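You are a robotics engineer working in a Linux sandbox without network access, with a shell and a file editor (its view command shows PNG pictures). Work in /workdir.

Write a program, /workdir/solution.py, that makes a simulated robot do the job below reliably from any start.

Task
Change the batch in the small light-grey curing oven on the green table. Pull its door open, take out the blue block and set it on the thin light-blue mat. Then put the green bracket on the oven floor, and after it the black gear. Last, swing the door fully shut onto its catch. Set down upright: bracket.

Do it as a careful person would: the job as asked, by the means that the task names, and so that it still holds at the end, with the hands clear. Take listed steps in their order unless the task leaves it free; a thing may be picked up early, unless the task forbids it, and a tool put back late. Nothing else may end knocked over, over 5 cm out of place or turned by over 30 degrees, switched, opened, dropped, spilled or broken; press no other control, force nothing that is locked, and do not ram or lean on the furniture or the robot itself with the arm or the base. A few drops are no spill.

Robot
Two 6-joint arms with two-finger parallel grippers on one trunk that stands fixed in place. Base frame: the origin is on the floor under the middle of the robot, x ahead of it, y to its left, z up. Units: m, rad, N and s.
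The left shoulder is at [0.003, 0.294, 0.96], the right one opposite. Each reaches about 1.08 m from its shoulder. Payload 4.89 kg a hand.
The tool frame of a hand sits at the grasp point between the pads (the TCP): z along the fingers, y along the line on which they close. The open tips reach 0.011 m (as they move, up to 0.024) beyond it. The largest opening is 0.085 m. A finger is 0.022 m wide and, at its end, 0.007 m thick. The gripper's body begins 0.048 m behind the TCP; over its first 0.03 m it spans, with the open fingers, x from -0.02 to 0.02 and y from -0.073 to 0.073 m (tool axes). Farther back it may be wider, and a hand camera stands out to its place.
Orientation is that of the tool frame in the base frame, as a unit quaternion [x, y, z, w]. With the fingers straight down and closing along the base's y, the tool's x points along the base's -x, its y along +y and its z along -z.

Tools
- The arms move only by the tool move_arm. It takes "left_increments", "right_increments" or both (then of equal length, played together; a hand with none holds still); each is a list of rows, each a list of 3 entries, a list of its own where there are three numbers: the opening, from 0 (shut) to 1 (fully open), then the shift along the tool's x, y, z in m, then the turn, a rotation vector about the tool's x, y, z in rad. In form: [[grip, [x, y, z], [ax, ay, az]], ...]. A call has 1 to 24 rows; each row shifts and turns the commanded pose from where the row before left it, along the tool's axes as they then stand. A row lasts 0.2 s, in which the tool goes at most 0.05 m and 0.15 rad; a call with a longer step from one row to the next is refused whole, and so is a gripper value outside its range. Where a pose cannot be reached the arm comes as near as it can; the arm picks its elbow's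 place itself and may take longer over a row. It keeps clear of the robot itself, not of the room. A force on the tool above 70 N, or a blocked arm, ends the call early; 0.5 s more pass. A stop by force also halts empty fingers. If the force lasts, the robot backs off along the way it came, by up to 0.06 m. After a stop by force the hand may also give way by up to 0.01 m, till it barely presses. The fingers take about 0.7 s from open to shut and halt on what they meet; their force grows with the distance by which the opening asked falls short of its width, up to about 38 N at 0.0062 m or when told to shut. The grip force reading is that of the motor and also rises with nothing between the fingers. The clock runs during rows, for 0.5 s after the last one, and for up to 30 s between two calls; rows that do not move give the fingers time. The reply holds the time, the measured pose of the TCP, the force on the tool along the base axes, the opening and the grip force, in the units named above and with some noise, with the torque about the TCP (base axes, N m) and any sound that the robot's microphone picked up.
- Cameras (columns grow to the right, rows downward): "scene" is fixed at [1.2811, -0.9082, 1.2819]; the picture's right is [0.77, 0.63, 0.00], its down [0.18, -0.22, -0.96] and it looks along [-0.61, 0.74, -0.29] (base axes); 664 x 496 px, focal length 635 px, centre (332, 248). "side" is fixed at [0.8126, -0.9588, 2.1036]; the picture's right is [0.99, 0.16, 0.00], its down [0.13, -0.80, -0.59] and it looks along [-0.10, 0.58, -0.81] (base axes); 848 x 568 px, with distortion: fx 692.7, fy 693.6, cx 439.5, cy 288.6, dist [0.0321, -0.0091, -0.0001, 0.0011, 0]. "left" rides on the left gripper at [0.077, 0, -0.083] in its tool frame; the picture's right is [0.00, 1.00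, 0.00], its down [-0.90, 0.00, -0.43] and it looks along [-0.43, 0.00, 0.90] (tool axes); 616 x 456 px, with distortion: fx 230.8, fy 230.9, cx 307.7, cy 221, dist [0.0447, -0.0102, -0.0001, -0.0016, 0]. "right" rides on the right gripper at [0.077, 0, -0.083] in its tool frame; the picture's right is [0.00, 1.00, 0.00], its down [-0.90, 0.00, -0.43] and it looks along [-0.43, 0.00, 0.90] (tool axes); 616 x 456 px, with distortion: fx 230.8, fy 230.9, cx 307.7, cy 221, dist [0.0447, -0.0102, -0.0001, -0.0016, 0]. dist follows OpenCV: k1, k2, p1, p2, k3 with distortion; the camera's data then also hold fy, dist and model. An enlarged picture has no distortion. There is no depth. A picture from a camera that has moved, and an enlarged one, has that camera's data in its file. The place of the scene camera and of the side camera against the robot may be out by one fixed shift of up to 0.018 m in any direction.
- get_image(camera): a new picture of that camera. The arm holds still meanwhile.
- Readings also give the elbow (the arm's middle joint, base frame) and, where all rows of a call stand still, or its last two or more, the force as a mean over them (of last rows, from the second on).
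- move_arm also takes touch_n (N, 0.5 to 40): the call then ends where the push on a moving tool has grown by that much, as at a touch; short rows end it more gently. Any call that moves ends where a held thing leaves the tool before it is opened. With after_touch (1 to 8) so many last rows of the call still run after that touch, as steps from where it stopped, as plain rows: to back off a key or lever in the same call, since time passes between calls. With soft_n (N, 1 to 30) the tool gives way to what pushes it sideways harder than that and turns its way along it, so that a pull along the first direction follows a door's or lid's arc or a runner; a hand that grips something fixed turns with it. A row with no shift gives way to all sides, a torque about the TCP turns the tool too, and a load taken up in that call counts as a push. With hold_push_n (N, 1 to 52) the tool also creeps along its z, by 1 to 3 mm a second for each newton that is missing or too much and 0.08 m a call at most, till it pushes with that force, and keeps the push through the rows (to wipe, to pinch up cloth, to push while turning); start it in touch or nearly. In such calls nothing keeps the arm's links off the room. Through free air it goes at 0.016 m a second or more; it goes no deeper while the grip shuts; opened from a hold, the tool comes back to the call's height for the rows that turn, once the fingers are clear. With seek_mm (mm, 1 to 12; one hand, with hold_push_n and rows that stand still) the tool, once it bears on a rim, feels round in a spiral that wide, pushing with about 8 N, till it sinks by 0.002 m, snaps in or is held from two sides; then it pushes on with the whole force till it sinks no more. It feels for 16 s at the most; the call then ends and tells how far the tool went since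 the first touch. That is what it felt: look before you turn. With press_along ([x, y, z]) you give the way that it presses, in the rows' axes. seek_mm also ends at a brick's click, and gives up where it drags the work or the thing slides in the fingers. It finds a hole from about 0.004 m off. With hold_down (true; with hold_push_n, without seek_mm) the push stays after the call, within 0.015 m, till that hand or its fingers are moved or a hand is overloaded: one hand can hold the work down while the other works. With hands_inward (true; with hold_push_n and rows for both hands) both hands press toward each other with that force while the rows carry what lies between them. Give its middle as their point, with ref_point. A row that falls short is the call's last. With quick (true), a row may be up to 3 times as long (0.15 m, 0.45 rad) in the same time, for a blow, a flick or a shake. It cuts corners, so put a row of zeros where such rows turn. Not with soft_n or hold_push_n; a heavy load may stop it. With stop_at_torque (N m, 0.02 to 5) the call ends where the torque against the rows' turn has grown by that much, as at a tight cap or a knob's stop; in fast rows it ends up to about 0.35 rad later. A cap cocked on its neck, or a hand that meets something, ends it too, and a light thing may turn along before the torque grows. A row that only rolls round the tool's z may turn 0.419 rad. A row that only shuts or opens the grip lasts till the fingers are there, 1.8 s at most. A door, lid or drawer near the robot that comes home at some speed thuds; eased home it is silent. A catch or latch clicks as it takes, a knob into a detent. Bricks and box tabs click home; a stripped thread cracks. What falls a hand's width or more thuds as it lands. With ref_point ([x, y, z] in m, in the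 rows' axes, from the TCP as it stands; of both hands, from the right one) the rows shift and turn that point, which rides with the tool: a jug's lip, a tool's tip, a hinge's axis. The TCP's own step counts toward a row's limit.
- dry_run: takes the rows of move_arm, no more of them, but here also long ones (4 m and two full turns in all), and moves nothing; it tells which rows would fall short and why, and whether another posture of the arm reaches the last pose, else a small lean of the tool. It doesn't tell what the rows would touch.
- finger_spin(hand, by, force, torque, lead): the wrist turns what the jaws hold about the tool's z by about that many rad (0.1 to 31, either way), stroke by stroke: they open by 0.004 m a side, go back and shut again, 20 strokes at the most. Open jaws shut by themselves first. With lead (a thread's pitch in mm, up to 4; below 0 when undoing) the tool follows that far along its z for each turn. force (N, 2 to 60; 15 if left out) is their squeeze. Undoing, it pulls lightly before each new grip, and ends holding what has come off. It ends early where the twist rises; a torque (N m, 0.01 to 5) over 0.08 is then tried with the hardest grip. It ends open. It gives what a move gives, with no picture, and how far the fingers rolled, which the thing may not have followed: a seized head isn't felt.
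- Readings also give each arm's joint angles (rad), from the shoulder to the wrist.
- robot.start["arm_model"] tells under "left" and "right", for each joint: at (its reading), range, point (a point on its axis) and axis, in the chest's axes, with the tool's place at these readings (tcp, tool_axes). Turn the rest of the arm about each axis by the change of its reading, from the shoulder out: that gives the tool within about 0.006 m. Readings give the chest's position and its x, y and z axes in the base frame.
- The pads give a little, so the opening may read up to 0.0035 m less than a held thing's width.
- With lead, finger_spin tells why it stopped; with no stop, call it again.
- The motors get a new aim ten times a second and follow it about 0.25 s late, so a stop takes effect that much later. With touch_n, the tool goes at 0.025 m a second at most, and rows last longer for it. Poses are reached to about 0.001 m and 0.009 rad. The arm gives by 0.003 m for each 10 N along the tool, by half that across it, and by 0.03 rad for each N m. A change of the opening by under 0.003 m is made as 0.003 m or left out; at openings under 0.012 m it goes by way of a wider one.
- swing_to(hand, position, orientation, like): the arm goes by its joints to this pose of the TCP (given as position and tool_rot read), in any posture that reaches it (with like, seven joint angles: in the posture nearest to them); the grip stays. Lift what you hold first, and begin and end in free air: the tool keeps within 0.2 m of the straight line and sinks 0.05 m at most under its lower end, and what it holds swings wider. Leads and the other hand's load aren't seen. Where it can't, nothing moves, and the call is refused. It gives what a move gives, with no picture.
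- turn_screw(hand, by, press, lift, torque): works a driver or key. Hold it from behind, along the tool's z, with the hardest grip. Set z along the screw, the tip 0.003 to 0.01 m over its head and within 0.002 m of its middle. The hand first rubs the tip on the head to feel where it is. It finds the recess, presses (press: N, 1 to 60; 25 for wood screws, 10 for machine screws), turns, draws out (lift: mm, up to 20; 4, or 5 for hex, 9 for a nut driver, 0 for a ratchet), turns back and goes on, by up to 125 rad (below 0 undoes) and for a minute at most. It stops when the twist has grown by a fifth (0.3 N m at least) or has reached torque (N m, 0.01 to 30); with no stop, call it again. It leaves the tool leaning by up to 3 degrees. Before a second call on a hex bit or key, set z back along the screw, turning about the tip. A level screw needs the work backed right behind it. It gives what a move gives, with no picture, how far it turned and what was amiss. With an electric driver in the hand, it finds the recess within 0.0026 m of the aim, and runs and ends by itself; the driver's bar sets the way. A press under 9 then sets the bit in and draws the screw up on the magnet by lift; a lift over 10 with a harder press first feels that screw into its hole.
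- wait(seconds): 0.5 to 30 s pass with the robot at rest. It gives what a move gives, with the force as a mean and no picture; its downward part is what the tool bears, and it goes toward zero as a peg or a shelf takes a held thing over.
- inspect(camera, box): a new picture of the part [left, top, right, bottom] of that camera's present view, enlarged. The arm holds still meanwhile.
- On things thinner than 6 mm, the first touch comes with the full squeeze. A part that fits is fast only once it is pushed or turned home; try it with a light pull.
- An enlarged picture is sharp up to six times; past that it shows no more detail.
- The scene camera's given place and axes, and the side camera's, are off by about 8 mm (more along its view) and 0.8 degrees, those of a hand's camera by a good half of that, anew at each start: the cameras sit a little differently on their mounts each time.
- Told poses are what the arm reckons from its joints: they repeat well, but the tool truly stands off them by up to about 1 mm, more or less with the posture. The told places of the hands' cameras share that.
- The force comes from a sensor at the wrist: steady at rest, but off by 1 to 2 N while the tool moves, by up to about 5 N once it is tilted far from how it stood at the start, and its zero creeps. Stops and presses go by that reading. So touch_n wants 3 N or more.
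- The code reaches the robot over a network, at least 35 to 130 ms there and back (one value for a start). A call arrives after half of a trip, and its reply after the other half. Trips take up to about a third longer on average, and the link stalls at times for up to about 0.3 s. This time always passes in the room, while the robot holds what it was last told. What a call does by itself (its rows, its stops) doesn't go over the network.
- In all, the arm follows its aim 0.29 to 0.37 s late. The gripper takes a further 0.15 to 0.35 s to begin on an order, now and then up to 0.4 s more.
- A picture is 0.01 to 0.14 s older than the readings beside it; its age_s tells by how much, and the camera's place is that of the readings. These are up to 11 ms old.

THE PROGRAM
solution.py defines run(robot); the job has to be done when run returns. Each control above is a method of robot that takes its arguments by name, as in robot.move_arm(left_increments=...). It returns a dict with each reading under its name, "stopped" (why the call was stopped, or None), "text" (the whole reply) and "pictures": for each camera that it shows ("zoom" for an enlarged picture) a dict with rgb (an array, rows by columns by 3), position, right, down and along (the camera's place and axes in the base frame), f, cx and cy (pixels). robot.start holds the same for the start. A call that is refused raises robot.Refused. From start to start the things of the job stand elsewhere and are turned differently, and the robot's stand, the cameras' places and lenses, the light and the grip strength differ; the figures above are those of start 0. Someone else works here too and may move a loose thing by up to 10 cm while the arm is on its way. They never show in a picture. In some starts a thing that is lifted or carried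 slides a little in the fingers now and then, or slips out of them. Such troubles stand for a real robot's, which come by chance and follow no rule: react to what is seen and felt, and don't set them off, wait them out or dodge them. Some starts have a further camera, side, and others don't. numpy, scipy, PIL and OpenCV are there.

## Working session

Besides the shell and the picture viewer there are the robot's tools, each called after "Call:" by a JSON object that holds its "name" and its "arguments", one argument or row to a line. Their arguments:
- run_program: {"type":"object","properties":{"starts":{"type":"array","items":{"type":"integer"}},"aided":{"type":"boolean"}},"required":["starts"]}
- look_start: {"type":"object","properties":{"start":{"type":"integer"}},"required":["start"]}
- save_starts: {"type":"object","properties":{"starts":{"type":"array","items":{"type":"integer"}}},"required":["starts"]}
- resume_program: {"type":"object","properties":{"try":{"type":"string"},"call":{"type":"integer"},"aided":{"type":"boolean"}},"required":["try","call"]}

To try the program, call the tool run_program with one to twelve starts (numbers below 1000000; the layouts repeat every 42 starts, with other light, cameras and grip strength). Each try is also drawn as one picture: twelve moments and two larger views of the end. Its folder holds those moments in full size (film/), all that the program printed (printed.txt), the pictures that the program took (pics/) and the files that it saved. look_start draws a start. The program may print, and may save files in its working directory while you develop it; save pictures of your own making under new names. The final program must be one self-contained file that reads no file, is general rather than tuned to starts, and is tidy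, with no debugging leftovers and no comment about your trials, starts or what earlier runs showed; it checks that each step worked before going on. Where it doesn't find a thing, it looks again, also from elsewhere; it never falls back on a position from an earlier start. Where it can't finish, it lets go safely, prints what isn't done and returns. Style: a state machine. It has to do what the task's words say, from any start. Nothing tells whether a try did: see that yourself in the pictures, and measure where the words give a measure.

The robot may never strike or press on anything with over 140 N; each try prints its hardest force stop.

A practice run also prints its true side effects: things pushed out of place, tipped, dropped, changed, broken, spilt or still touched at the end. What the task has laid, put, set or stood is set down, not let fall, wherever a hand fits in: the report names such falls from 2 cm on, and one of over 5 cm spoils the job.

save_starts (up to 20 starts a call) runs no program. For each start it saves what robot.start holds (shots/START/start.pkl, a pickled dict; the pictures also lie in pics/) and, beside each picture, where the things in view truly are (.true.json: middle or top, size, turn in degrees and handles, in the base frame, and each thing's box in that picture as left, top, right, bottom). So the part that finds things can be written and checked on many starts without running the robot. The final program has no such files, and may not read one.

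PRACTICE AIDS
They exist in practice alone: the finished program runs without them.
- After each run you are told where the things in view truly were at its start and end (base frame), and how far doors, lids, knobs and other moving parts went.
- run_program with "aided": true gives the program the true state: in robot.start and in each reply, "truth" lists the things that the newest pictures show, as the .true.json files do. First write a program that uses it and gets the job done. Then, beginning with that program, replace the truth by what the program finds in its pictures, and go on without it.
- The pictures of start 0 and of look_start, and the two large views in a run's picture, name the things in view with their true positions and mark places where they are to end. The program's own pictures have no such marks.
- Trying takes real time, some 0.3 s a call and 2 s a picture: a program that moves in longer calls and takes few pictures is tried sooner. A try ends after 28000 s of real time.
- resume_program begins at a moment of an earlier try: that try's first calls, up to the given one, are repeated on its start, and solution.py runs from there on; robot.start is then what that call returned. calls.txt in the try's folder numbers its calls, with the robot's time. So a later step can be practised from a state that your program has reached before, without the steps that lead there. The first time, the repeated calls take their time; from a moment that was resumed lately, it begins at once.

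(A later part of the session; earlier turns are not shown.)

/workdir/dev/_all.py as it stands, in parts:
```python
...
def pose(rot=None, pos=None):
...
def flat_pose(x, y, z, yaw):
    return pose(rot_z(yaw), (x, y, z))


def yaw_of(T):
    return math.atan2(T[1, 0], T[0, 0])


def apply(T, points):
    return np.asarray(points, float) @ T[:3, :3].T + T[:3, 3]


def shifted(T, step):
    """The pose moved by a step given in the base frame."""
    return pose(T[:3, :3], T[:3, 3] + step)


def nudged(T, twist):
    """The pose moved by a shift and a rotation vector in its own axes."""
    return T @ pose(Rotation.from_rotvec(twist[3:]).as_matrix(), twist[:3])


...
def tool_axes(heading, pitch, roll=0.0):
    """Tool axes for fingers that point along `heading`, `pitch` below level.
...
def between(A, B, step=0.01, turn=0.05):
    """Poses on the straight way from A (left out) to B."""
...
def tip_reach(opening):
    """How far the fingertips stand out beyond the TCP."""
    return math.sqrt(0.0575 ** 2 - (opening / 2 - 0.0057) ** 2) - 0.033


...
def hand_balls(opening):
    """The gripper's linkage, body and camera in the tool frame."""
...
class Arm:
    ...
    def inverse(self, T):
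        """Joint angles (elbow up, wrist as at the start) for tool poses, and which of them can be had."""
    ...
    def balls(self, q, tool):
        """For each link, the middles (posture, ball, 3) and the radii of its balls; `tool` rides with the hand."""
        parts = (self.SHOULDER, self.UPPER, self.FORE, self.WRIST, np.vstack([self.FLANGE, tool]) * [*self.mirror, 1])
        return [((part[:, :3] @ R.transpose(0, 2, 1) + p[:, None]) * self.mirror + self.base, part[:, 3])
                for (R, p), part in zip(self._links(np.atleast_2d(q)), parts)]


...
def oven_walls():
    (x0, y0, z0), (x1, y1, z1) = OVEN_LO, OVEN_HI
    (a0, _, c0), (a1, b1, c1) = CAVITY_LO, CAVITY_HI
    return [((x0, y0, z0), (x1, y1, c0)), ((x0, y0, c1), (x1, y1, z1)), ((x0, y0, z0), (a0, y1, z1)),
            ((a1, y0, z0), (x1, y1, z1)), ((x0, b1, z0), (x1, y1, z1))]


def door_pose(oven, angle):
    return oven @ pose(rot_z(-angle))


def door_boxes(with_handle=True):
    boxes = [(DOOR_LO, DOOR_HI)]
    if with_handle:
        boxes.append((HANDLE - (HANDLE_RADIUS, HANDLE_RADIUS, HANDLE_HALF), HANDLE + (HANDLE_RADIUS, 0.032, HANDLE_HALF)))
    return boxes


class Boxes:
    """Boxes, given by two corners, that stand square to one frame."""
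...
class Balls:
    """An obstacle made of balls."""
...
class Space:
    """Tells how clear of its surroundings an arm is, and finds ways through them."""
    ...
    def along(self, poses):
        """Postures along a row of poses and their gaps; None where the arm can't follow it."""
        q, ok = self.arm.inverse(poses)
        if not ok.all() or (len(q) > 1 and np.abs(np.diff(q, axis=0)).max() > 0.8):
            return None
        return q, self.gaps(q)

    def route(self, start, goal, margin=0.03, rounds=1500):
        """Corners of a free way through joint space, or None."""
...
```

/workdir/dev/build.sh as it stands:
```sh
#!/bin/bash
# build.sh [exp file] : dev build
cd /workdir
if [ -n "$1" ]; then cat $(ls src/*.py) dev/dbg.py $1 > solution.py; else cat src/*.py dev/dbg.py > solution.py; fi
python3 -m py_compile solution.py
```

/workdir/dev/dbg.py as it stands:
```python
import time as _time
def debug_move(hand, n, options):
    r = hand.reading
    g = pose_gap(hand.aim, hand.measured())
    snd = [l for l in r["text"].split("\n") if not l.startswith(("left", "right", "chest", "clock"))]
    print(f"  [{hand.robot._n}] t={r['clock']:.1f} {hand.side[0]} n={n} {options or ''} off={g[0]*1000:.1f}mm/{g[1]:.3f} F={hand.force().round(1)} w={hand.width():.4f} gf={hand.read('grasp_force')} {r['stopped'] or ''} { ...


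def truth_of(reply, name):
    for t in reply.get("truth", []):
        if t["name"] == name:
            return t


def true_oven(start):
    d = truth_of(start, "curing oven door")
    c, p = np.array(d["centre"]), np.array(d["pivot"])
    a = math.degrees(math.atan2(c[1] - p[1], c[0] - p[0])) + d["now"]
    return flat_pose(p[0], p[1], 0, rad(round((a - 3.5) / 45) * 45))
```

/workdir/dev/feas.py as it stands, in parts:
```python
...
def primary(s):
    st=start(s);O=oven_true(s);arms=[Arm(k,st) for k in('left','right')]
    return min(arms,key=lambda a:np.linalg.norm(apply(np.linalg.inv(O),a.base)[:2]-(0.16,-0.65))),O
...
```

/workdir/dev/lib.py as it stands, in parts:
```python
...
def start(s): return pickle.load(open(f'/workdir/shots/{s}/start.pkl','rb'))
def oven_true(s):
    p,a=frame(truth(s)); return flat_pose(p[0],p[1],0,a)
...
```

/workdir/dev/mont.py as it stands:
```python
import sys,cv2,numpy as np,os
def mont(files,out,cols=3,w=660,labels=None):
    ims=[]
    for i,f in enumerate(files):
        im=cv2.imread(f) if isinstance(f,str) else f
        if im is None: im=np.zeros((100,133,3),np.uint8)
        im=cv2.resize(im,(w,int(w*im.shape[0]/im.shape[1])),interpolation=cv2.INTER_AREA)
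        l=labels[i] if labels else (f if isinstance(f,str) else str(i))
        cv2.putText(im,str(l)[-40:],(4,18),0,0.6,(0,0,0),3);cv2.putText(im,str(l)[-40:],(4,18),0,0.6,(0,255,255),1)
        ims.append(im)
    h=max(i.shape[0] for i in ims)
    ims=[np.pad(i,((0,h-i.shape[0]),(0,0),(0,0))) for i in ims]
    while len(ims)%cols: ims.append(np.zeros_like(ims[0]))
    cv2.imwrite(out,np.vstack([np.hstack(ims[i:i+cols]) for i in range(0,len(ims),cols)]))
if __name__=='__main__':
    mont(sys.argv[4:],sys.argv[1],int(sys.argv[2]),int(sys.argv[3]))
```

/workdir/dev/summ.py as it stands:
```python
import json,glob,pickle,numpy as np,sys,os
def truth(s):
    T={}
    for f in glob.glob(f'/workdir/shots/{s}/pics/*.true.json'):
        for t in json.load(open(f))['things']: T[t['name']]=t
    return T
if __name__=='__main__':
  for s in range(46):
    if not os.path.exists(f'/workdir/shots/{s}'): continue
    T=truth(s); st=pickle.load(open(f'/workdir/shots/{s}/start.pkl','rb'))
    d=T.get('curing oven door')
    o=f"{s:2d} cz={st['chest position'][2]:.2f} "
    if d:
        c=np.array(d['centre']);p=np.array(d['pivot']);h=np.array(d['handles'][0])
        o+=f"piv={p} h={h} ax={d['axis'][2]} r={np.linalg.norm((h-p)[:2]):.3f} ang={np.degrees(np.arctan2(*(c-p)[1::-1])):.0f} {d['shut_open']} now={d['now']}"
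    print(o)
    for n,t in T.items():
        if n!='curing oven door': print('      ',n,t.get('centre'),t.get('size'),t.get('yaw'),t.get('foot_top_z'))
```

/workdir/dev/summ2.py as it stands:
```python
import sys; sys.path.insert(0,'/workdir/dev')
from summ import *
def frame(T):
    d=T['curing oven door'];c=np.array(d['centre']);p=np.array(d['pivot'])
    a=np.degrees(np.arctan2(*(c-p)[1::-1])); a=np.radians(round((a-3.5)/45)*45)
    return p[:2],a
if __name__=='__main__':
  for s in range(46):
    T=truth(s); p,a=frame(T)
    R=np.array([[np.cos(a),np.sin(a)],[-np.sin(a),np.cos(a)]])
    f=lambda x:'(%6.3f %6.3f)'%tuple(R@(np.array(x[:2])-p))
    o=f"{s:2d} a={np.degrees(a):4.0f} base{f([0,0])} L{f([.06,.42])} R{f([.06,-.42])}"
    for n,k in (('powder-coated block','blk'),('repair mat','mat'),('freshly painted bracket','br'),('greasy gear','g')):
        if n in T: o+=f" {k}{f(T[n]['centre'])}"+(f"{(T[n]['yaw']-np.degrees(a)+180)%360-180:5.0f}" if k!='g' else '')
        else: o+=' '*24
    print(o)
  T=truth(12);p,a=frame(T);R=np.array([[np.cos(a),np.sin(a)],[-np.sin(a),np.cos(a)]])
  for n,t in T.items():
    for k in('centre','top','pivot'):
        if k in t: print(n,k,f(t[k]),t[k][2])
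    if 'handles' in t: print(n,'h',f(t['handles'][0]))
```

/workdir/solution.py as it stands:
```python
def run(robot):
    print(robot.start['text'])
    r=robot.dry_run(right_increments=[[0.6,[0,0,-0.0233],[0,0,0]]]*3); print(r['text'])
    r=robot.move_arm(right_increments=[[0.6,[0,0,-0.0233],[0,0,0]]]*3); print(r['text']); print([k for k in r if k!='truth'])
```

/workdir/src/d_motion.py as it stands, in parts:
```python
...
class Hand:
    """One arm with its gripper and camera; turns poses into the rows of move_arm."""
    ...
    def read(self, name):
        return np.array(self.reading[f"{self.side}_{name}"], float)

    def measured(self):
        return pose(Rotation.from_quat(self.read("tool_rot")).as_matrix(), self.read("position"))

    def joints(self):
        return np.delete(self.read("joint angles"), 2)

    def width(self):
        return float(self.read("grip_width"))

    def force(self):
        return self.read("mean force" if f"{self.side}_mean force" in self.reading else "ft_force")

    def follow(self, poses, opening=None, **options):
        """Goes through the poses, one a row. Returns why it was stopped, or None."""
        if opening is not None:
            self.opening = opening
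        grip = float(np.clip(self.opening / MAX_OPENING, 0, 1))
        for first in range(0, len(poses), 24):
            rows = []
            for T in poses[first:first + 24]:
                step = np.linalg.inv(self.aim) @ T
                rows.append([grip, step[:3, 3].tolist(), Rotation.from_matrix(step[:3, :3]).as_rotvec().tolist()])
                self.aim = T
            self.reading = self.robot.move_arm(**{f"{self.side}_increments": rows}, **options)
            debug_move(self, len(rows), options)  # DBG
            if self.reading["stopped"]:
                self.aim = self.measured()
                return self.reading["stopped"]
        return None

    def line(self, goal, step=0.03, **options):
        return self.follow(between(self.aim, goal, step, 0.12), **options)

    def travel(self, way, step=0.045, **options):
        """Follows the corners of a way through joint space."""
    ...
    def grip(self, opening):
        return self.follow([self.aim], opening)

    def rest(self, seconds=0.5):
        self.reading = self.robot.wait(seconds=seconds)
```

Call:
{"name": "save_starts", "arguments": {
  "starts": [85,127,50,92,51,93,54,96,56,98,58,100,60,102,61,103,63,105,76,118]
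}}

```text
shots/85: start.pkl, pics/000_scene.true.json, pics/000_right.true.json, pics/000_left.true.json
shots/127: start.pkl, pics/000_scene.true.json, pics/000_right.true.json, pics/000_left.true.json, pics/000_side.true.json
shots/50: start.pkl, pics/000_scene.true.json, pics/000_right.true.json, pics/000_left.true.json
shots/92: start.pkl, pics/000_scene.true.json, pics/000_right.true.json, pics/000_left.true.json, pics/000_side.true.json
shots/51: start.pkl, pics/000_scene.true.json, pics/000_right.true.json, pics/000_left.true.json, pics/000_side.true.json
shots/93: start.pkl, pics/000_scene.true.json, pics/000_right.true.json, pics/000_left.true.json, pics/000_side.true.json
shots/54: start.pkl, pics/000_scene.true.json, pics/000_right.true.json, pics/000_left.true.json, pics/000_side.true.json
shots/96: start.pkl, pics/000_scene.true.json, pics/000_right.true.json, pics/000_left.true.json, pics/000_side.true.json
shots/56: start.pkl, pics/000_scene.true.json, pics/000_right.true.json, pics/000_left.true.json, pics/000_side.true.json
shots/98: start.pkl, pics/000_scene.true.json, pics/000_right.true.json, pics/000_left.true.json, pics/000_side.true.json
shots/58: start.pkl, pics/000_scene.true.json, pics/000_right.true.json, pics/000_left.true.json, pics/000_side.true.json
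shots/100: start.pkl, pics/000_scene.true.json, pics/000_right.true.json, pics/000_left.true.json, pics/000_side.true.json
shots/60: start.pkl, pics/000_scene.true.json, pics/000_right.true.json, pics/000_left.true.json, pics/000_side.true.json
shots/102: start.pkl, pics/000_scene.true.json, pics/000_right.true.json, pics/000_left.true.json, pics/000_side.true.json
shots/61: start.pkl, pics/000_scene.true.json, pics/000_right.true.json, pics/000_left.true.json, pics/000_side.true.json
shots/103: start.pkl, pics/000_scene.true.json, pics/000_right.true.json, pics/000_left.true.json, pics/000_side.true.json
shots/63: start.pkl, pics/000_scene.true.json, pics/000_right.true.json, pics/000_left.true.json, pics/000_side.true.json
shots/105: start.pkl, pics/000_scene.true.json, pics/000_right.true.json, pics/000_left.true.json, pics/000_side.true.json
shots/76: start.pkl, pics/000_scene.true.json, pics/000_right.true.json, pics/000_left.true.json
shots/118: start.pkl, pics/000_scene.true.json, pics/000_right.true.json, pics/000_left.true.json
```

Call:
{"name": "save_starts", "arguments": {
  "starts": [80,122,81,123,86,72,68,46,47,48,49,52,53,55,57,59,70,74,77,78]
}}

```text
shots/80: start.pkl, pics/000_scene.true.json, pics/000_right.true.json, pics/000_left.true.json, pics/000_side.true.json
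shots/122: start.pkl, pics/000_scene.true.json, pics/000_right.true.json, pics/000_left.true.json, pics/000_side.true.json
shots/81: start.pkl, pics/000_scene.true.json, pics/000_right.true.json, pics/000_left.true.json, pics/000_side.true.json
shots/123: start.pkl, pics/000_scene.true.json, pics/000_right.true.json, pics/000_left.true.json, pics/000_side.true.json
shots/86: start.pkl, pics/000_scene.true.json, pics/000_right.true.json, pics/000_left.true.json, pics/000_side.true.json
shots/72: start.pkl, pics/000_scene.true.json, pics/000_right.true.json, pics/000_left.true.json
shots/68: start.pkl, pics/000_scene.true.json, pics/000_right.true.json, pics/000_left.true.json, pics/000_side.true.json
shots/46: start.pkl, pics/000_scene.true.json, pics/000_right.true.json, pics/000_left.true.json, pics/000_side.true.json
shots/47: start.pkl, pics/000_scene.true.json, pics/000_right.true.json, pics/000_left.true.json
shots/48: start.pkl, pics/000_scene.true.json, pics/000_right.true.json, pics/000_left.true.json
shots/49: start.pkl, pics/000_scene.true.json, pics/000_right.true.json, pics/000_left.true.json, pics/000_side.true.json
shots/52: start.pkl, pics/000_scene.true.json, pics/000_right.true.json, pics/000_left.true.json, pics/000_side.true.json
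shots/53: start.pkl, pics/000_scene.true.json, pics/000_right.true.json, pics/000_left.true.json, pics/000_side.true.json
shots/55: start.pkl, pics/000_scene.true.json, pics/000_right.true.json, pics/000_left.true.json, pics/000_side.true.json
shots/57: start.pkl, pics/000_scene.true.json, pics/000_right.true.json, pics/000_left.true.json, pics/000_side.true.json
shots/59: start.pkl, pics/000_scene.true.json, pics/000_right.true.json, pics/000_left.true.json, pics/000_side.true.json
shots/70: start.pkl, pics/000_scene.true.json, pics/000_right.true.json, pics/000_left.true.json, pics/000_side.true.json
shots/74: start.pkl, pics/000_scene.true.json, pics/000_right.true.json, pics/000_left.true.json, pics/000_side.true.json
shots/77: start.pkl, pics/000_scene.true.json, pics/000_right.true.json, pics/000_left.true.json, pics/000_side.true.json
shots/78: start.pkl, pics/000_scene.true.json, pics/000_right.true.json, pics/000_left.true.json
```

```bash
cd /workdir; cat > dev/blocks.py <<'E'
from lib import *
from feas import primary
B={}
for s in sorted(int(x) for x in os.listdir('/workdir/shots')):
    T=truth(s);O=oven_true(s)
    if 'powder-coated block' in T:
        t=T['powder-coated block'];p=apply(np.linalg.inv(O),t['centre'])
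        B.setdefault(s%42,[]).append((round(float(p[0]),3),round(float(p[1]),3),int((t['yaw']-np.degrees(yaw_of(O)))%180)))
if __name__=='__main__':
  for l in range(42):
    a,O=primary(l);b=apply(np.linalg.inv(O),a.base)[:2]
    print(l,a.side,b.round(2),set(B.get(l,[])), np.linalg.norm(b-B[l][0][:2]).round(3) if l in B else '')
E
python3 dev/blocks.py
```

```text
0 right [ 0.06 -0.77] {(0.083, 0.12, 162)} 0.895
1 right [ 0.01 -0.87] set() 
2 right [ 0.06 -0.67] {(0.16, 0.272, 131)} 0.952
3 left [ 0.05 -0.86] {(0.175, 0.111, 76)} 0.979
4 right [ 0.06 -0.72] {(0.081, 0.242, 138)} 0.967
5 right [ 0.01 -0.87] {(0.241, 0.078, 47)} 0.981
6 right [ 0.06 -0.82] {(0.243, 0.128, 56)} 0.97
7 right [ 0.07 -0.53] {(0.191, 0.185, 155)} 0.726
8 right [ 0.01 -0.87] {(0.059, 0.076, 70)} 0.952
9 right [ 0.06 -0.72] {(0.186, 0.251, 111)} 0.984
10 right [ 0.01 -0.87] {(0.221, 0.074, 136)} 0.972
11 right [ 0.01 -0.72] {(0.175, 0.09, 33)} 0.831
12 right [ 0.07 -0.63] {(0.252, 0.168, 73)} 0.819
13 right [ 0.01 -0.77] {(0.232, 0.215, 161)} 1.014
14 left [ 0.06 -0.63] {(0.194, 0.181, 41)} 0.822
15 right [ 0.01 -0.77] {(0.162, 0.238, 24)} 1.024
16 left [ 0.21 -0.58] {(0.08, 0.179, 67)} 0.771
17 right [ 0.01 -0.73] {(0.253, 0.199, 61), (0.254, 0.199, 61)} 0.956
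18 right [ 0.06 -0.77] {(0.212, 0.231, 127)} 1.017
19 right [ 0.06 -0.72] {(0.107, 0.276, 114)} 1.002
20 right [ 0.06 -0.72] {(0.247, 0.233, 115)} 0.976
21 left [-0.05 -0.86] set() 
22 right [ 0.01 -0.77] {(0.23, 0.146, 96)} 0.947
23 right [ 0.06 -0.82] {(0.202, 0.085, 124)} 0.921
24 right [ 0.01 -0.67] {(0.124, 0.211, 112)} 0.893
25 right [-0.04 -0.82] {(0.203, 0.214, 179)} 1.067
26 left [-0.05 -0.86] {(0.193, 0.205, 48)} 1.093
27 right [ 0.06 -0.72] {(0.099, 0.229, 4)} 0.955
28 left [ 0.15 -0.86] {(0.096, 0.103, 162)} 0.964
29 right [-0.04 -0.82] {(0.083, 0.218, 156)} 1.05
30 right [-0.04 -0.82] {(0.141, 0.263, 160)} 1.103
31 right [ 0.06 -0.72] {(0.209, 0.194, 90)} 0.931
32 left [ 0.3  -0.81] {(0.187, 0.114, 27)} 0.931
33 right [ 0.06 -0.72] {(0.176, 0.257, 174)} 0.989
34 right [ 0.14 -0.61] {(0.19, 0.166, 26)} 0.778
35 left [ 0.05 -0.86] {(0.207, 0.091, 36)} 0.964
36 left [ 0.11 -0.68] {(0.12, 0.198, 14)} 0.878
37 right [-0.09 -0.77] {(0.107, 0.241, 38)} 1.035
38 left [ 0.05 -0.86] set() 
39 left [ 0.16 -0.63] {(0.141, 0.195, 24)} 0.826
40 right [ 0.01 -0.87] {(0.232, 0.095, 89)} 0.995
41 right [ 0.06 -0.82] {(0.155, 0.097, 137)} 0.927
```

```bash
cd /workdir; python3 - <<'E'
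s=open('src/d_motion.py').read()
s=s.replace('''            if self.reading["stopped"]:
                self.aim = self.measured()
                return self.reading["stopped"]
''','''            why = self.reading["stopped"] or next((name for name in self.reading if "out of reach" in name), None)
            if why or "hold_push_n" in options:
                self.aim = self.measured()
            if why:
                return why
''')
open('src/d_motion.py','w').write(s)
s=open('dev/dbg.py').read()
s=s.replace('''if not l.startswith(("left", "right", "chest", "clock"))''','''if not l.startswith(("left_", "right_", "chest", "clock", "left joints", "right joints"))''')
open('dev/dbg.py','w').write(s)
E
cat > dev/exph.py <<'E'
class X:
    def __init__(s, robot, O, side, angle):
        s.robot, s.O, s.angle = robot, O, angle
        if "arm_model" not in robot.start:
            robot.start["arm_model"] = {"left": {"point": [[0.06, 0.42, 0]]}, "right": {"point": [[0.06, -0.42, 0]]}}
        s.h, s.o = Hand(robot, side), Hand(robot, "left" if side == "right" else "right")
        s.h.opening = min(0.085, s.h.width())
    def obstacles(s, other):
        parts = other.arm.balls(other.joints(), hand_balls(0.085))
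        return [Boxes(s.O, oven_walls() + [DIAL, BENCH, BACK_WALL, ((-.07, -.39, .9), (.38, .02, .905))]), Boxes(door_pose(s.O, s.angle), door_boxes()), Boxes(np.eye(4), ROBOT_BODY),
                Balls(np.vstack([p[0][0] for p in parts]), np.concatenate([p[1] for p in parts]) + 0.025)]
    def space(s, opening=None):
        return Space(s.h.arm, s.obstacles(s.o), s.h.opening if opening is None else opening)
    def goq(s, hand, q):
        w = Space(hand.arm, s.obstacles(s.o if hand is s.h else s.h), hand.opening).route(hand.arm.inverse(hand.aim)[0][0], q)
        assert hand.travel(w) is None
    def go(s, T):
        r = s.space().along(T[None]); print("go", r[0].round(2), r[1].round(3))
        s.goq(s.h, r[0][0])
    def T(s, p, hd, pitch, roll=0):
        return s.O @ pose(tool_axes(rad(hd), rad(pitch), rad(roll)), p)
    def tip(s, p, hd, pitch, w=0):
        """pose whose lowest fingertip edge is at p"""
        return nudged(s.T(p, hd, pitch), np.array([0.011, 0, -tip_reach(w), 0, 0, 0]))
    def thing(s, name="powder-coated block", cam=None):
        r = s.robot.get_image(camera=cam or s.h.side)
        t = truth_of(r, name)
        if t is None:
            print(name, "unseen"); return None
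        p = apply(np.linalg.inv(s.O), t["centre"]); y = (t["yaw"] - math.degrees(yaw_of(s.O))) % 360
        print(name, p.round(3), round(y), "tilt", t.get("tilt"))
        return p, y
E
cat > dev/exp2.py <<'E'
def run(robot):
    x = X(robot, flat_pose(0.496, 0.097, 0, rad(-45)), "right", rad(100)); h = x.h
    x.goq(x.o, np.array([-0.2, -0.3, 1.4, 1.1, 1.57, 0.0]))
    h.line(nudged(h.aim, np.array([0, 0, -0.05, 0, 0, 0])))
    h.grip(0.0)
    x.go(x.tip((0.17, -0.05, 1.0), 100, 30))
    p, y = x.thing()
    c = p + 0.033 * np.array([math.cos(rad(y)), math.sin(rad(y)), 0]) * (-1 if math.sin(rad(y)) > 0 else 1)
    above = x.tip((c[0], c[1], 0.975), 100, 30)
    print(x.space().along(between(h.aim, above))[1].min(0))
    h.line(above); h.rest(); print("zero", h.force())
    robot.inspect(camera="right", box=[200, 120, 416, 280])
    h.line(shifted(above, -0.015 * UP), 0.002, touch_n=4); h.rest()
    print("touch", h.force(), apply(np.linalg.inv(x.O), apply(h.measured(), (-0.011, 0, tip_reach(0)))))
    for k in range(3):
        goal = shifted(h.aim, x.O[:3, :3] @ (0, -0.05, 0))
        h.line(goal, 0.007, hold_push_n=6, press_along=(h.aim[:3, :3].T @ -UP).tolist())
        print("tip", x.O[:3, :3].T @ h.force(), apply(np.linalg.inv(x.O), apply(h.measured(), (-0.011, 0, tip_reach(0)))))
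        x.thing()
    h.line(shifted(h.aim, 0.02 * UP))
    x.thing()
E
cat dev/exph.py dev/exp2.py > dev/_e.py; dev/build.sh dev/_e.py
```

```text
(no output)
```

Call:
{"name": "resume_program", "arguments": {
  "try": "runs/006_start2",
  "call": 30,
  "aided": true
}}

```text
start 2: the program ran to its end; ended at 60 s after 19 calls; force stops 0; side effects: none; picture: runs/010_start2/film.png
truly, at the start (base frame, m): curing oven door middle [0.609, -0.002, 1.049], turned to 0.0 degrees (shut 0.0, open 105.0); powder-coated block middle [0.801, 0.176, 0.952], turned -94.0 degrees; repair mat middle [0.448, -0.109, 0.901], turned 135.0 degrees; freshly painted bracket middle [0.678, -0.369, 0.93], turned 17.0 degrees; greasy gear middle [0.849, -0.183, 0.922], turned 45.0 degrees; strap buckle middle [0.389, -0.147, 0.909], turned 143.0 degrees; curing oven dial middle [0.75, -0.142, 1.03], turned to -0.0 degrees (shut 0.0, open 270.0); wooden box corner middle [0.812, -0.289, 0.935], turned -45.0 degrees
truly, at the end (base frame, m): curing oven door middle [0.38, 0.004, 1.049], turned to 99.8 degrees (shut 0.0, open 105.0); powder-coated block middle [0.697, 0.072, 0.952], turned -94.0 degrees; repair mat middle [0.448, -0.109, 0.901], turned 135.0 degrees; freshly painted bracket middle [0.678, -0.369, 0.93], turned 17.0 degrees; floor of the curing oven top [0.721, 0.099, 0.94], turned -45.0 degrees; greasy gear middle [0.849, -0.183, 0.922], turned 45.0 degrees; curing oven dial middle [0.75, -0.142, 1.03], turned to -0.0 degrees (shut 0.0, open 270.0); assembly table left top drawer middle [0.63, -0.191, 0.786], slid to 0.0 (shut 0.0, open 0.383); strap buckle middle [0.389, -0.147, 0.909], turned 143.0 degrees; wooden box corner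 middle [0.812, -0.289, 0.935], turned -45.0 degrees; assembly table left second drawer middle [0.63, -0.191, 0.686], slid to 0.0 (shut 0.0, open 0.383); glue gun trigger middle [1.041, -0.204, 0.995], slid to -0.0 (shut 0.0, open 0.003); glue gun middle [1.039, -0.205, 0.977], turned -45.0 degrees; glue gun switch middle [1.058, -0.187, 1.063], turned to -0.0 degrees (shut 0.0, open 50.0)
truly, parts that move: curing oven door turns from 0 (shut) to 105 (open) degrees: 0 at the start, 0 to 99.8 on the way, 99.8 at the end; curing oven dial turns from 0 (shut) to 270 (open) degrees: -0 at the start, -0 to -0 on the way, -0 at the end; assembly table left top drawer slides from 0 (shut) to 383 (open) mm: 0 at the start, 0 to 0 on the way, 0 at the end; assembly table left second drawer slides from 0 (shut) to 383 (open) mm: 0 at the start, 0 to 0 on the way, 0 at the end; glue stick slides from 0 (shut) to 45 (open) mm: 0 at the start, 0 to 0 on the way, 0 at the end; glue gun trigger slides from 0 (shut) to 3 (open) mm: -0 at the start, -0 to -0 on the way, -0 at the end; glue gun switch turns from 0 (shut) to 50 (open) degrees: -0 at the start, -0 to -0 on the way, -0 at the end
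  [2] t=33.4 l n=4  off=0.4mm/0.008 F=[-0.8  1.2 -0.1] w=0.0853 gf=0.2  
  [3] t=34.5 r n=2  off=1.5mm/0.011 F=[-0.3  0.3  0.6] w=0.0504 gf=0.0  
  [4] t=36.2 r n=1  off=1.7mm/0.011 F=[0.3 0.7 0.8] w=0.0000 gf=20.3  
go [[0.11 0.23 2.23 3.32 0.86 2.62]] [[0.073 0.102 0.092]]
  [5] t=42.0 r n=24  off=0.9mm/0.009 F=[ 0.2  0.4 -0.7] w=0.0000 gf=19.7  
  [6] t=44.5 r n=9  off=2.1mm/0.008 F=[ 1.  -0.1 -0.6] w=0.0000 gf=20.0  
powder-coated block [0.16  0.272 0.952] 311 tilt 0
[0.00021375 0.01836063 0.03528112]
  [8] t=48.1 r n=10  off=4.9mm/0.008 F=[ 1.3 -0.4 -0.7] w=0.0000 gf=20.1  
zero [ 1.42 -0.32 -0.61]
  [11] t=51.0 r n=8 {'touch_n': 4} off=5.1mm/0.008 F=[ 1.1 -0.2  0.5] w=0.0000 gf=16.4 stopped in row 6 (right hand): the force on the tool changed by as much as was asked; the commanded pose now lies on the row's line, as far along as the tool got ["stopped in row 6 (right hand): the force on the tool changed by as much as was asked; the commanded pose now lies on the row's line, as far along as the tool got"]
touch [ 1.02 -0.24  0.2 ] [0.17987452 0.24613627 0.96483894]
  [13] t=54.3 r n=8 {'hold_push_n': 6, 'press_along': [-0.8618867607610872, 0.0013197347333186449, 0.5070990730863097]} off=0.7mm/0.012 F=[2.9 1.6 6.2] w=0.0000 gf=17.0  
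tip [0.91923882 3.18198052 6.2       ] [0.1804188  0.19676648 0.96483027]
powder-coated block [0.161 0.224 0.952] 311 tilt 0
  [15] t=56.6 r n=8 {'hold_push_n': 6, 'press_along': [-0.8681102007922904, -0.00011198454613259301, 0.4963715007328988]} off=0.4mm/0.003 F=[2.8 1.2 5. ] w=0.0000 gf=17.6  
tip [1.13137085 2.82842712 5.        ] [0.18080902 0.14685126 0.96498022]
powder-coated block [0.161 0.175 0.952] 311 tilt 0
  [17] t=59.0 r n=8 {'hold_push_n': 6, 'press_along': [-0.8665058516216295, -0.0003838767755550143, 0.49916676746764294]} off=0.7mm/0.002 F=[2.2 1.5 4.9] w=0.0000 gf=17.0  
tip [0.49497475 2.61629509 4.9       ] [0.18015117 0.09677921 0.96516789]
powder-coated block [0.16  0.124 0.952] 311 tilt 0
  [19] t=60.1 r n=1  off=3.7mm/0.009 F=[ 1.2  0.1 -0.8] w=0.0000 gf=20.0  
powder-coated block [0.16  0.124 0.952] 311 tilt 0
```

```bash
cd /workdir && ls . src dev runs && cat src/a_base.py src/b_arm.py
```

```text
.:
__pycache__
dev
pics
runs
shots
solution.py
src
start0

dev:
_all.py
_e.py
blocks.py
build.sh
cams.pkl
dbg.py
exp1.py
exp2.py
exph.py
feas.py
lib.py
m1.png
m2.png
measure.py
mont.py
summ.py
summ2.py
t1.py
t2.py
t3.py
t4.py

runs:
004_start2
005_start2
006_start2
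007_start2
010_start2

src:
a_base.py
b_arm.py
c_world.py
d_motion.py
import math

import cv2
import numpy as np
from scipy import ndimage, optimize
from scipy.spatial.transform import Rotation

rad = math.radians
UP = np.array([0.0, 0.0, 1.0])


class Trouble(Exception):
    """A step could not be carried out."""


# ---------------------------------------------------------------------------
# Poses and cameras
# ---------------------------------------------------------------------------

def pose(rot=None, pos=None):
    T = np.eye(4)
    if rot is not None:
        T[:3, :3] = rot
    if pos is not None:
        T[:3, 3] = pos
    return T


def rot_z(angle):
    c, s = math.cos(angle), math.sin(angle)
    return np.array([[c, -s, 0.0], [s, c, 0.0], [0.0, 0.0, 1.0]])


def flat_pose(x, y, z, yaw):
    return pose(rot_z(yaw), (x, y, z))


def yaw_of(T):
    return math.atan2(T[1, 0], T[0, 0])


def apply(T, points):
    return np.asarray(points, float) @ T[:3, :3].T + T[:3, 3]


def shifted(T, step):
    """The pose moved by a step given in the base frame."""
    return pose(T[:3, :3], T[:3, 3] + step)


def nudged(T, twist):
    """The pose moved by a shift and a rotation vector in its own axes."""
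    return T @ pose(Rotation.from_rotvec(twist[3:]).as_matrix(), twist[:3])


def wrap(angle):
    return (angle + np.pi) % (2 * np.pi) - np.pi


def tool_axes(heading, pitch, roll=0.0):
    """Tool axes for fingers that point along `heading`, `pitch` below level.

    With roll 0 the jaws close level and the camera is on top; with roll pi it is underneath.
    """
    ch, sh, cp, sp = math.cos(heading), math.sin(heading), math.cos(pitch), math.sin(pitch)
    level = np.array([[sp * ch, sh, cp * ch], [sp * sh, -ch, cp * sh], [cp, 0.0, -sp]])
    return level @ rot_z(roll)


def pose_gap(A, B):
    turn = Rotation.from_matrix(A[:3, :3].T @ B[:3, :3]).magnitude()
    return float(np.linalg.norm(A[:3, 3] - B[:3, 3])), float(turn)


def between(A, B, step=0.01, turn=0.05):
    """Poses on the straight way from A (left out) to B."""
    far, angle = pose_gap(A, B)
    n = max(1, math.ceil(far / step), math.ceil(angle / turn))
    vec = Rotation.from_matrix(A[:3, :3].T @ B[:3, :3]).as_rotvec()
    t = np.arange(1, n + 1)[:, None] / n
    out = np.tile(np.eye(4), (n, 1, 1))
    out[:, :3, :3] = A[:3, :3] @ Rotation.from_rotvec(t * vec).as_matrix()
    out[:, :3, 3] = A[:3, 3] + t * (B[:3, 3] - A[:3, 3])
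    return out


class View:
    """A picture with the place and lens of its camera."""

    def __init__(self, picture, camera):
        self.camera = camera
        self.rgb = np.ascontiguousarray(picture["rgb"], np.uint8)
        axes = np.column_stack([picture["right"], picture["down"], picture["along"]])
        self.told = pose(Rotation.from_matrix(axes).as_matrix(), picture["position"])
        self.T = self.told
        self.f = np.array([picture["f"], picture.get("fy", picture["f"])], float)
        self.c = np.array([picture["cx"], picture["cy"]], float) - 0.5
        self.dist = np.array(picture.get("dist", np.zeros(5)), float)
        self.size = np.array(self.rgb.shape[1::-1])

    def _distorted(self, x, y):
        k1, k2, p1, p2, k3 = self.dist
        r2 = np.minimum(x * x + y * y, 3.5)
        gain = 1 + r2 * (k1 + r2 * (k2 + r2 * k3))
        return (x * gain + 2 * p1 * x * y + p2 * (r2 + 2 * x * x),
                y * gain + p1 * (r2 + 2 * y * y) + 2 * p2 * x * y)

    def project(self, points, T=None):
        """Pixels of points in the base frame; those behind the camera land far outside."""
        T = self.T if T is None else T
        p = (np.asarray(points) - T[:3, 3]) @ T[:3, :3]
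        depth = np.maximum(p[..., 2], 1e-3)
        x, y = np.clip(p[..., 0] / depth, -9, 9), np.clip(p[..., 1] / depth, -9, 9)
        if self.dist.any():
            x, y = self._distorted(x, y)
        x = np.where(p[..., 2] > 0.01, x, 99.0)
        return np.stack([x, y], -1) * self.f + self.c

    def rays(self, pixels):
        seen = (np.asarray(pixels, float) - self.c) / self.f
        xy = seen.copy()
        for _ in range(8 if self.dist.any() else 0):
            xy += seen - np.stack(self._distorted(xy[..., 0], xy[..., 1]), -1)
        return np.concatenate([xy, np.ones_like(xy[..., :1])], -1) @ self.T[:3, :3].T

    def on_level(self, pixels, z):
        """The points at height z that the pixels show."""
        d = self.rays(pixels)
        reach = (z - self.T[2, 3]) / np.minimum(d[..., 2:], -1e-3)
        return self.T[:3, 3] + d * reach

    def inside(self, pixels, margin=0.0):
        return ((pixels >= margin) & (pixels <= self.size - 1 - margin)).all(-1)


# ---------------------------------------------------------------------------
# Arm kinematics and shape
# ---------------------------------------------------------------------------

UPPER_ARM, FOREARM, WRIST_LINK, HAND_LENGTH = 0.425, 0.392, 0.1, 0.242
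SHOULDER_SIDE, ELBOW_SIDE, WRIST_SIDE = 0.138, 0.007, 0.134
MAX_OPENING = 0.085
JOINT_LOW = np.array([-2.90, -1.55, 0.20, -1.08, 0.25, -3.02])
JOINT_HIGH = np.array([2.90, 1.85, 2.75, 4.68, 2.80, 3.02])


def ball_row(a, b, radius, spacing=0.8):
    """Balls (x, y, z, r) that fill a capsule."""
    a, b = np.array(a, float), np.array(b, float)
    n = max(1, math.ceil(np.linalg.norm(b - a) / (radius * spacing)))
    return np.column_stack([np.linspace(a, b, n + 1), np.full(n + 1, radius)])


def tip_reach(opening):
    """How far the fingertips stand out beyond the TCP."""
    return math.sqrt(0.0575 ** 2 - (opening / 2 - 0.0057) ** 2) - 0.033


def finger_balls(opening):
    """The two pads and their backs in the tool frame."""
    tip, half = tip_reach(opening), opening / 2
    rows = []
    for side in (-1, 1):
        for x in (-0.0075, 0.0075):
            y = side * (half + 0.004)
            rows.append(ball_row((x, y, tip - 0.0035), (x, y, tip - 0.0335), 0.0045, 1.7))
        rows.append(ball_row((0, side * (half + 0.007), tip - 0.025), (0, side * (half + 0.012), tip - 0.05), 0.012, 1.1))
    return np.vstack(rows)


def hand_balls(opening):
    """The gripper's linkage, body and camera in the tool frame."""
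    tip, half = tip_reach(opening), opening / 2
    rows = [ball_row((0, 0, -0.095), (0, 0, -0.135), 0.042, 0.5),
            [(0.08, 0, -0.09, 0.026), (0.056, 0, -0.104, 0.016)]]
    for side in (-1, 1):
        knuckle = side * (0.052 + 0.22 * half)
        rows.append(np.linspace((0, side * (half + 0.019), tip - 0.052, 0.014), (0, knuckle, -0.077, 0.015), 4))
        rows.append(np.linspace((0, side * (half + 0.004), tip - 0.05, 0.019), (0, side * 0.03, -0.08, 0.025), 3))
    return np.vstack(rows)


class Arm:
    """Kinematics of one arm. The left arm is the mirror image of the right one."""

    SHOULDER = np.vstack([ball_row((0, -0.01, 0), (0, 0.155, 0), 0.064), ball_row((0, 0, -0.1), (0, 0, 0.025), 0.064)])
    UPPER = np.vstack([ball_row((0, SHOULDER_SIDE, 0.06), (0, SHOULDER_SIDE, 0.38), 0.054),
                       ball_row((0, 0.015, UPPER_ARM), (0, 0.155, UPPER_ARM), 0.064)])
    FORE = np.vstack([ball_row((0, ELBOW_SIDE, 0.07), (0, ELBOW_SIDE, 0.36), 0.043),
                      ball_row((0, -0.03, FOREARM), (0, 0.1, FOREARM), 0.045)])
    WRIST = ball_row((-0.028, WRIST_SIDE, 0), (0.07, WRIST_SIDE, 0), 0.044, 0.6)
    FLANGE = ball_row((0, 0, -HAND_LENGTH - 0.028), (0, 0, -0.16), 0.043, 0.6)

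    def __init__(self, side, start):
        self.side = side
        self.mirror = np.array([1.0, -1.0 if side == "left" else 1.0, 1.0])
        self.base = np.add(start["chest position"], start["arm_model"][side]["point"][0])

    def _mirrored(self, R):
        return R * self.mirror[:, None] * self.mirror

    @staticmethod
    def _links(q):
        """Axes and origins of shoulder, upper arm, forearm, wrist and tool, unmirrored."""
        zero = np.zeros(len(q))
        ahead = np.stack([np.cos(q[:, 0]), np.sin(q[:, 0]), zero], -1)
        across = np.stack([-ahead[:, 1], ahead[:, 0], zero], -1)

        def leaning(angle):
            c, s = np.cos(angle)[:, None], np.sin(angle)[:, None]
            return np.stack([c * ahead - s * UP, across, s * ahead + c * UP], -1)

        upper, fore, wrist = leaning(q[:, 1]), leaning(q[:, 1] + q[:, 2]), leaning(q[:, 1] + q[:, 2] - q[:, 3])
        elbow = UPPER_ARM * upper[:, :, 2]
        wrist_at = elbow + FOREARM * fore[:, :, 2]
        z = across * np.cos(q[:, 4:5]) - wrist[:, :, 2] * np.sin(q[:, 4:5])
        x = -wrist[:, :, 0] * np.cos(q[:, 5:6]) - np.cross(z, wrist[:, :, 0]) * np.sin(q[:, 5:6])
        tcp = wrist_at + WRIST_SIDE * across + WRIST_LINK * wrist[:, :, 0] + HAND_LENGTH * z
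        origin = np.zeros_like(ahead)
        return ((leaning(zero), origin), (upper, origin), (fore, elbow), (wrist, wrist_at),
                (np.stack([x, np.cross(z, x), z], -1), tcp))

    def forward(self, q):
        R, p = self._links(np.atleast_2d(q))[-1]
        T = np.tile(np.eye(4), (len(p), 1, 1))
        T[:, :3, :3], T[:, :3, 3] = self._mirrored(R), p * self.mirror + self.base
        return T if np.ndim(q) == 2 else T[0]

    def inverse(self, T):
        """Joint angles (elbow up, wrist as at the start) for tool poses, and which of them can be had."""
        T = np.asarray(T).reshape(-1, 4, 4)
        R = self._mirrored(T[:, :3, :3])
        x, z = R[:, :, 0], R[:, :, 2]
        centre = (T[:, :3, 3] - self.base) * self.mirror - HAND_LENGTH * z
        radius = np.maximum(np.hypot(centre[:, 0], centre[:, 1]), WRIST_SIDE)
        q0 = wrap(np.arctan2(centre[:, 1], centre[:, 0]) - np.arcsin(WRIST_SIDE / radius))
        ahead = np.stack([np.cos(q0), np.sin(q0), 0 * q0], -1)
        q4 = np.arccos(np.clip(z[:, 1] * ahead[:, 0] - z[:, 0] * ahead[:, 1], -1, 1))
        lean = np.arctan2(-(z * ahead).sum(-1), -z[:, 2])
        link = np.cos(lean)[:, None] * ahead - np.sin(lean)[:, None] * UP
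        q5 = np.arctan2(-(x * np.cross(z, link)).sum(-1), -(x * link).sum(-1))
        wrist = centre - WRIST_LINK * link
        out, up = (wrist * ahead).sum(-1), wrist[:, 2]
        q2 = np.arccos(np.clip((out ** 2 + up ** 2 - UPPER_ARM ** 2 - FOREARM ** 2) / (2 * UPPER_ARM * FOREARM), -1, 1))
        q1 = np.arctan2(out, up) - np.arctan2(FOREARM * np.sin(q2), UPPER_ARM + FOREARM * np.cos(q2))
        q3 = wrap(q1 + q2 - lean - 1.8) + 1.8
        q = np.stack([q0, q1, q2, q3, q4, q5], -1)
        return q, self.allowed(q)

    @staticmethod
    def allowed(q):
        """Within the joints' ranges, and with the wrist well off the shoulder's axis."""
        out = (UPPER_ARM * np.sin(q[:, 1]) + FOREARM * np.sin(q[:, 1] + q[:, 2])
               + WRIST_LINK * np.cos(q[:, 1] + q[:, 2] - q[:, 3]))
        return (q >= JOINT_LOW).all(-1) & (q <= JOINT_HIGH).all(-1) & (out > 0.1)

    def balls(self, q, tool):
        """For each link, the middles (posture, ball, 3) and the radii of its balls; `tool` rides with the hand."""
        parts = (self.SHOULDER, self.UPPER, self.FORE, self.WRIST, np.vstack([self.FLANGE, tool]) * [*self.mirror, 1])
        return [((part[:, :3] @ R.transpose(0, 2, 1) + p[:, None]) * self.mirror + self.base, part[:, 3])
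                for (R, p), part in zip(self._links(np.atleast_2d(q)), parts)]
```

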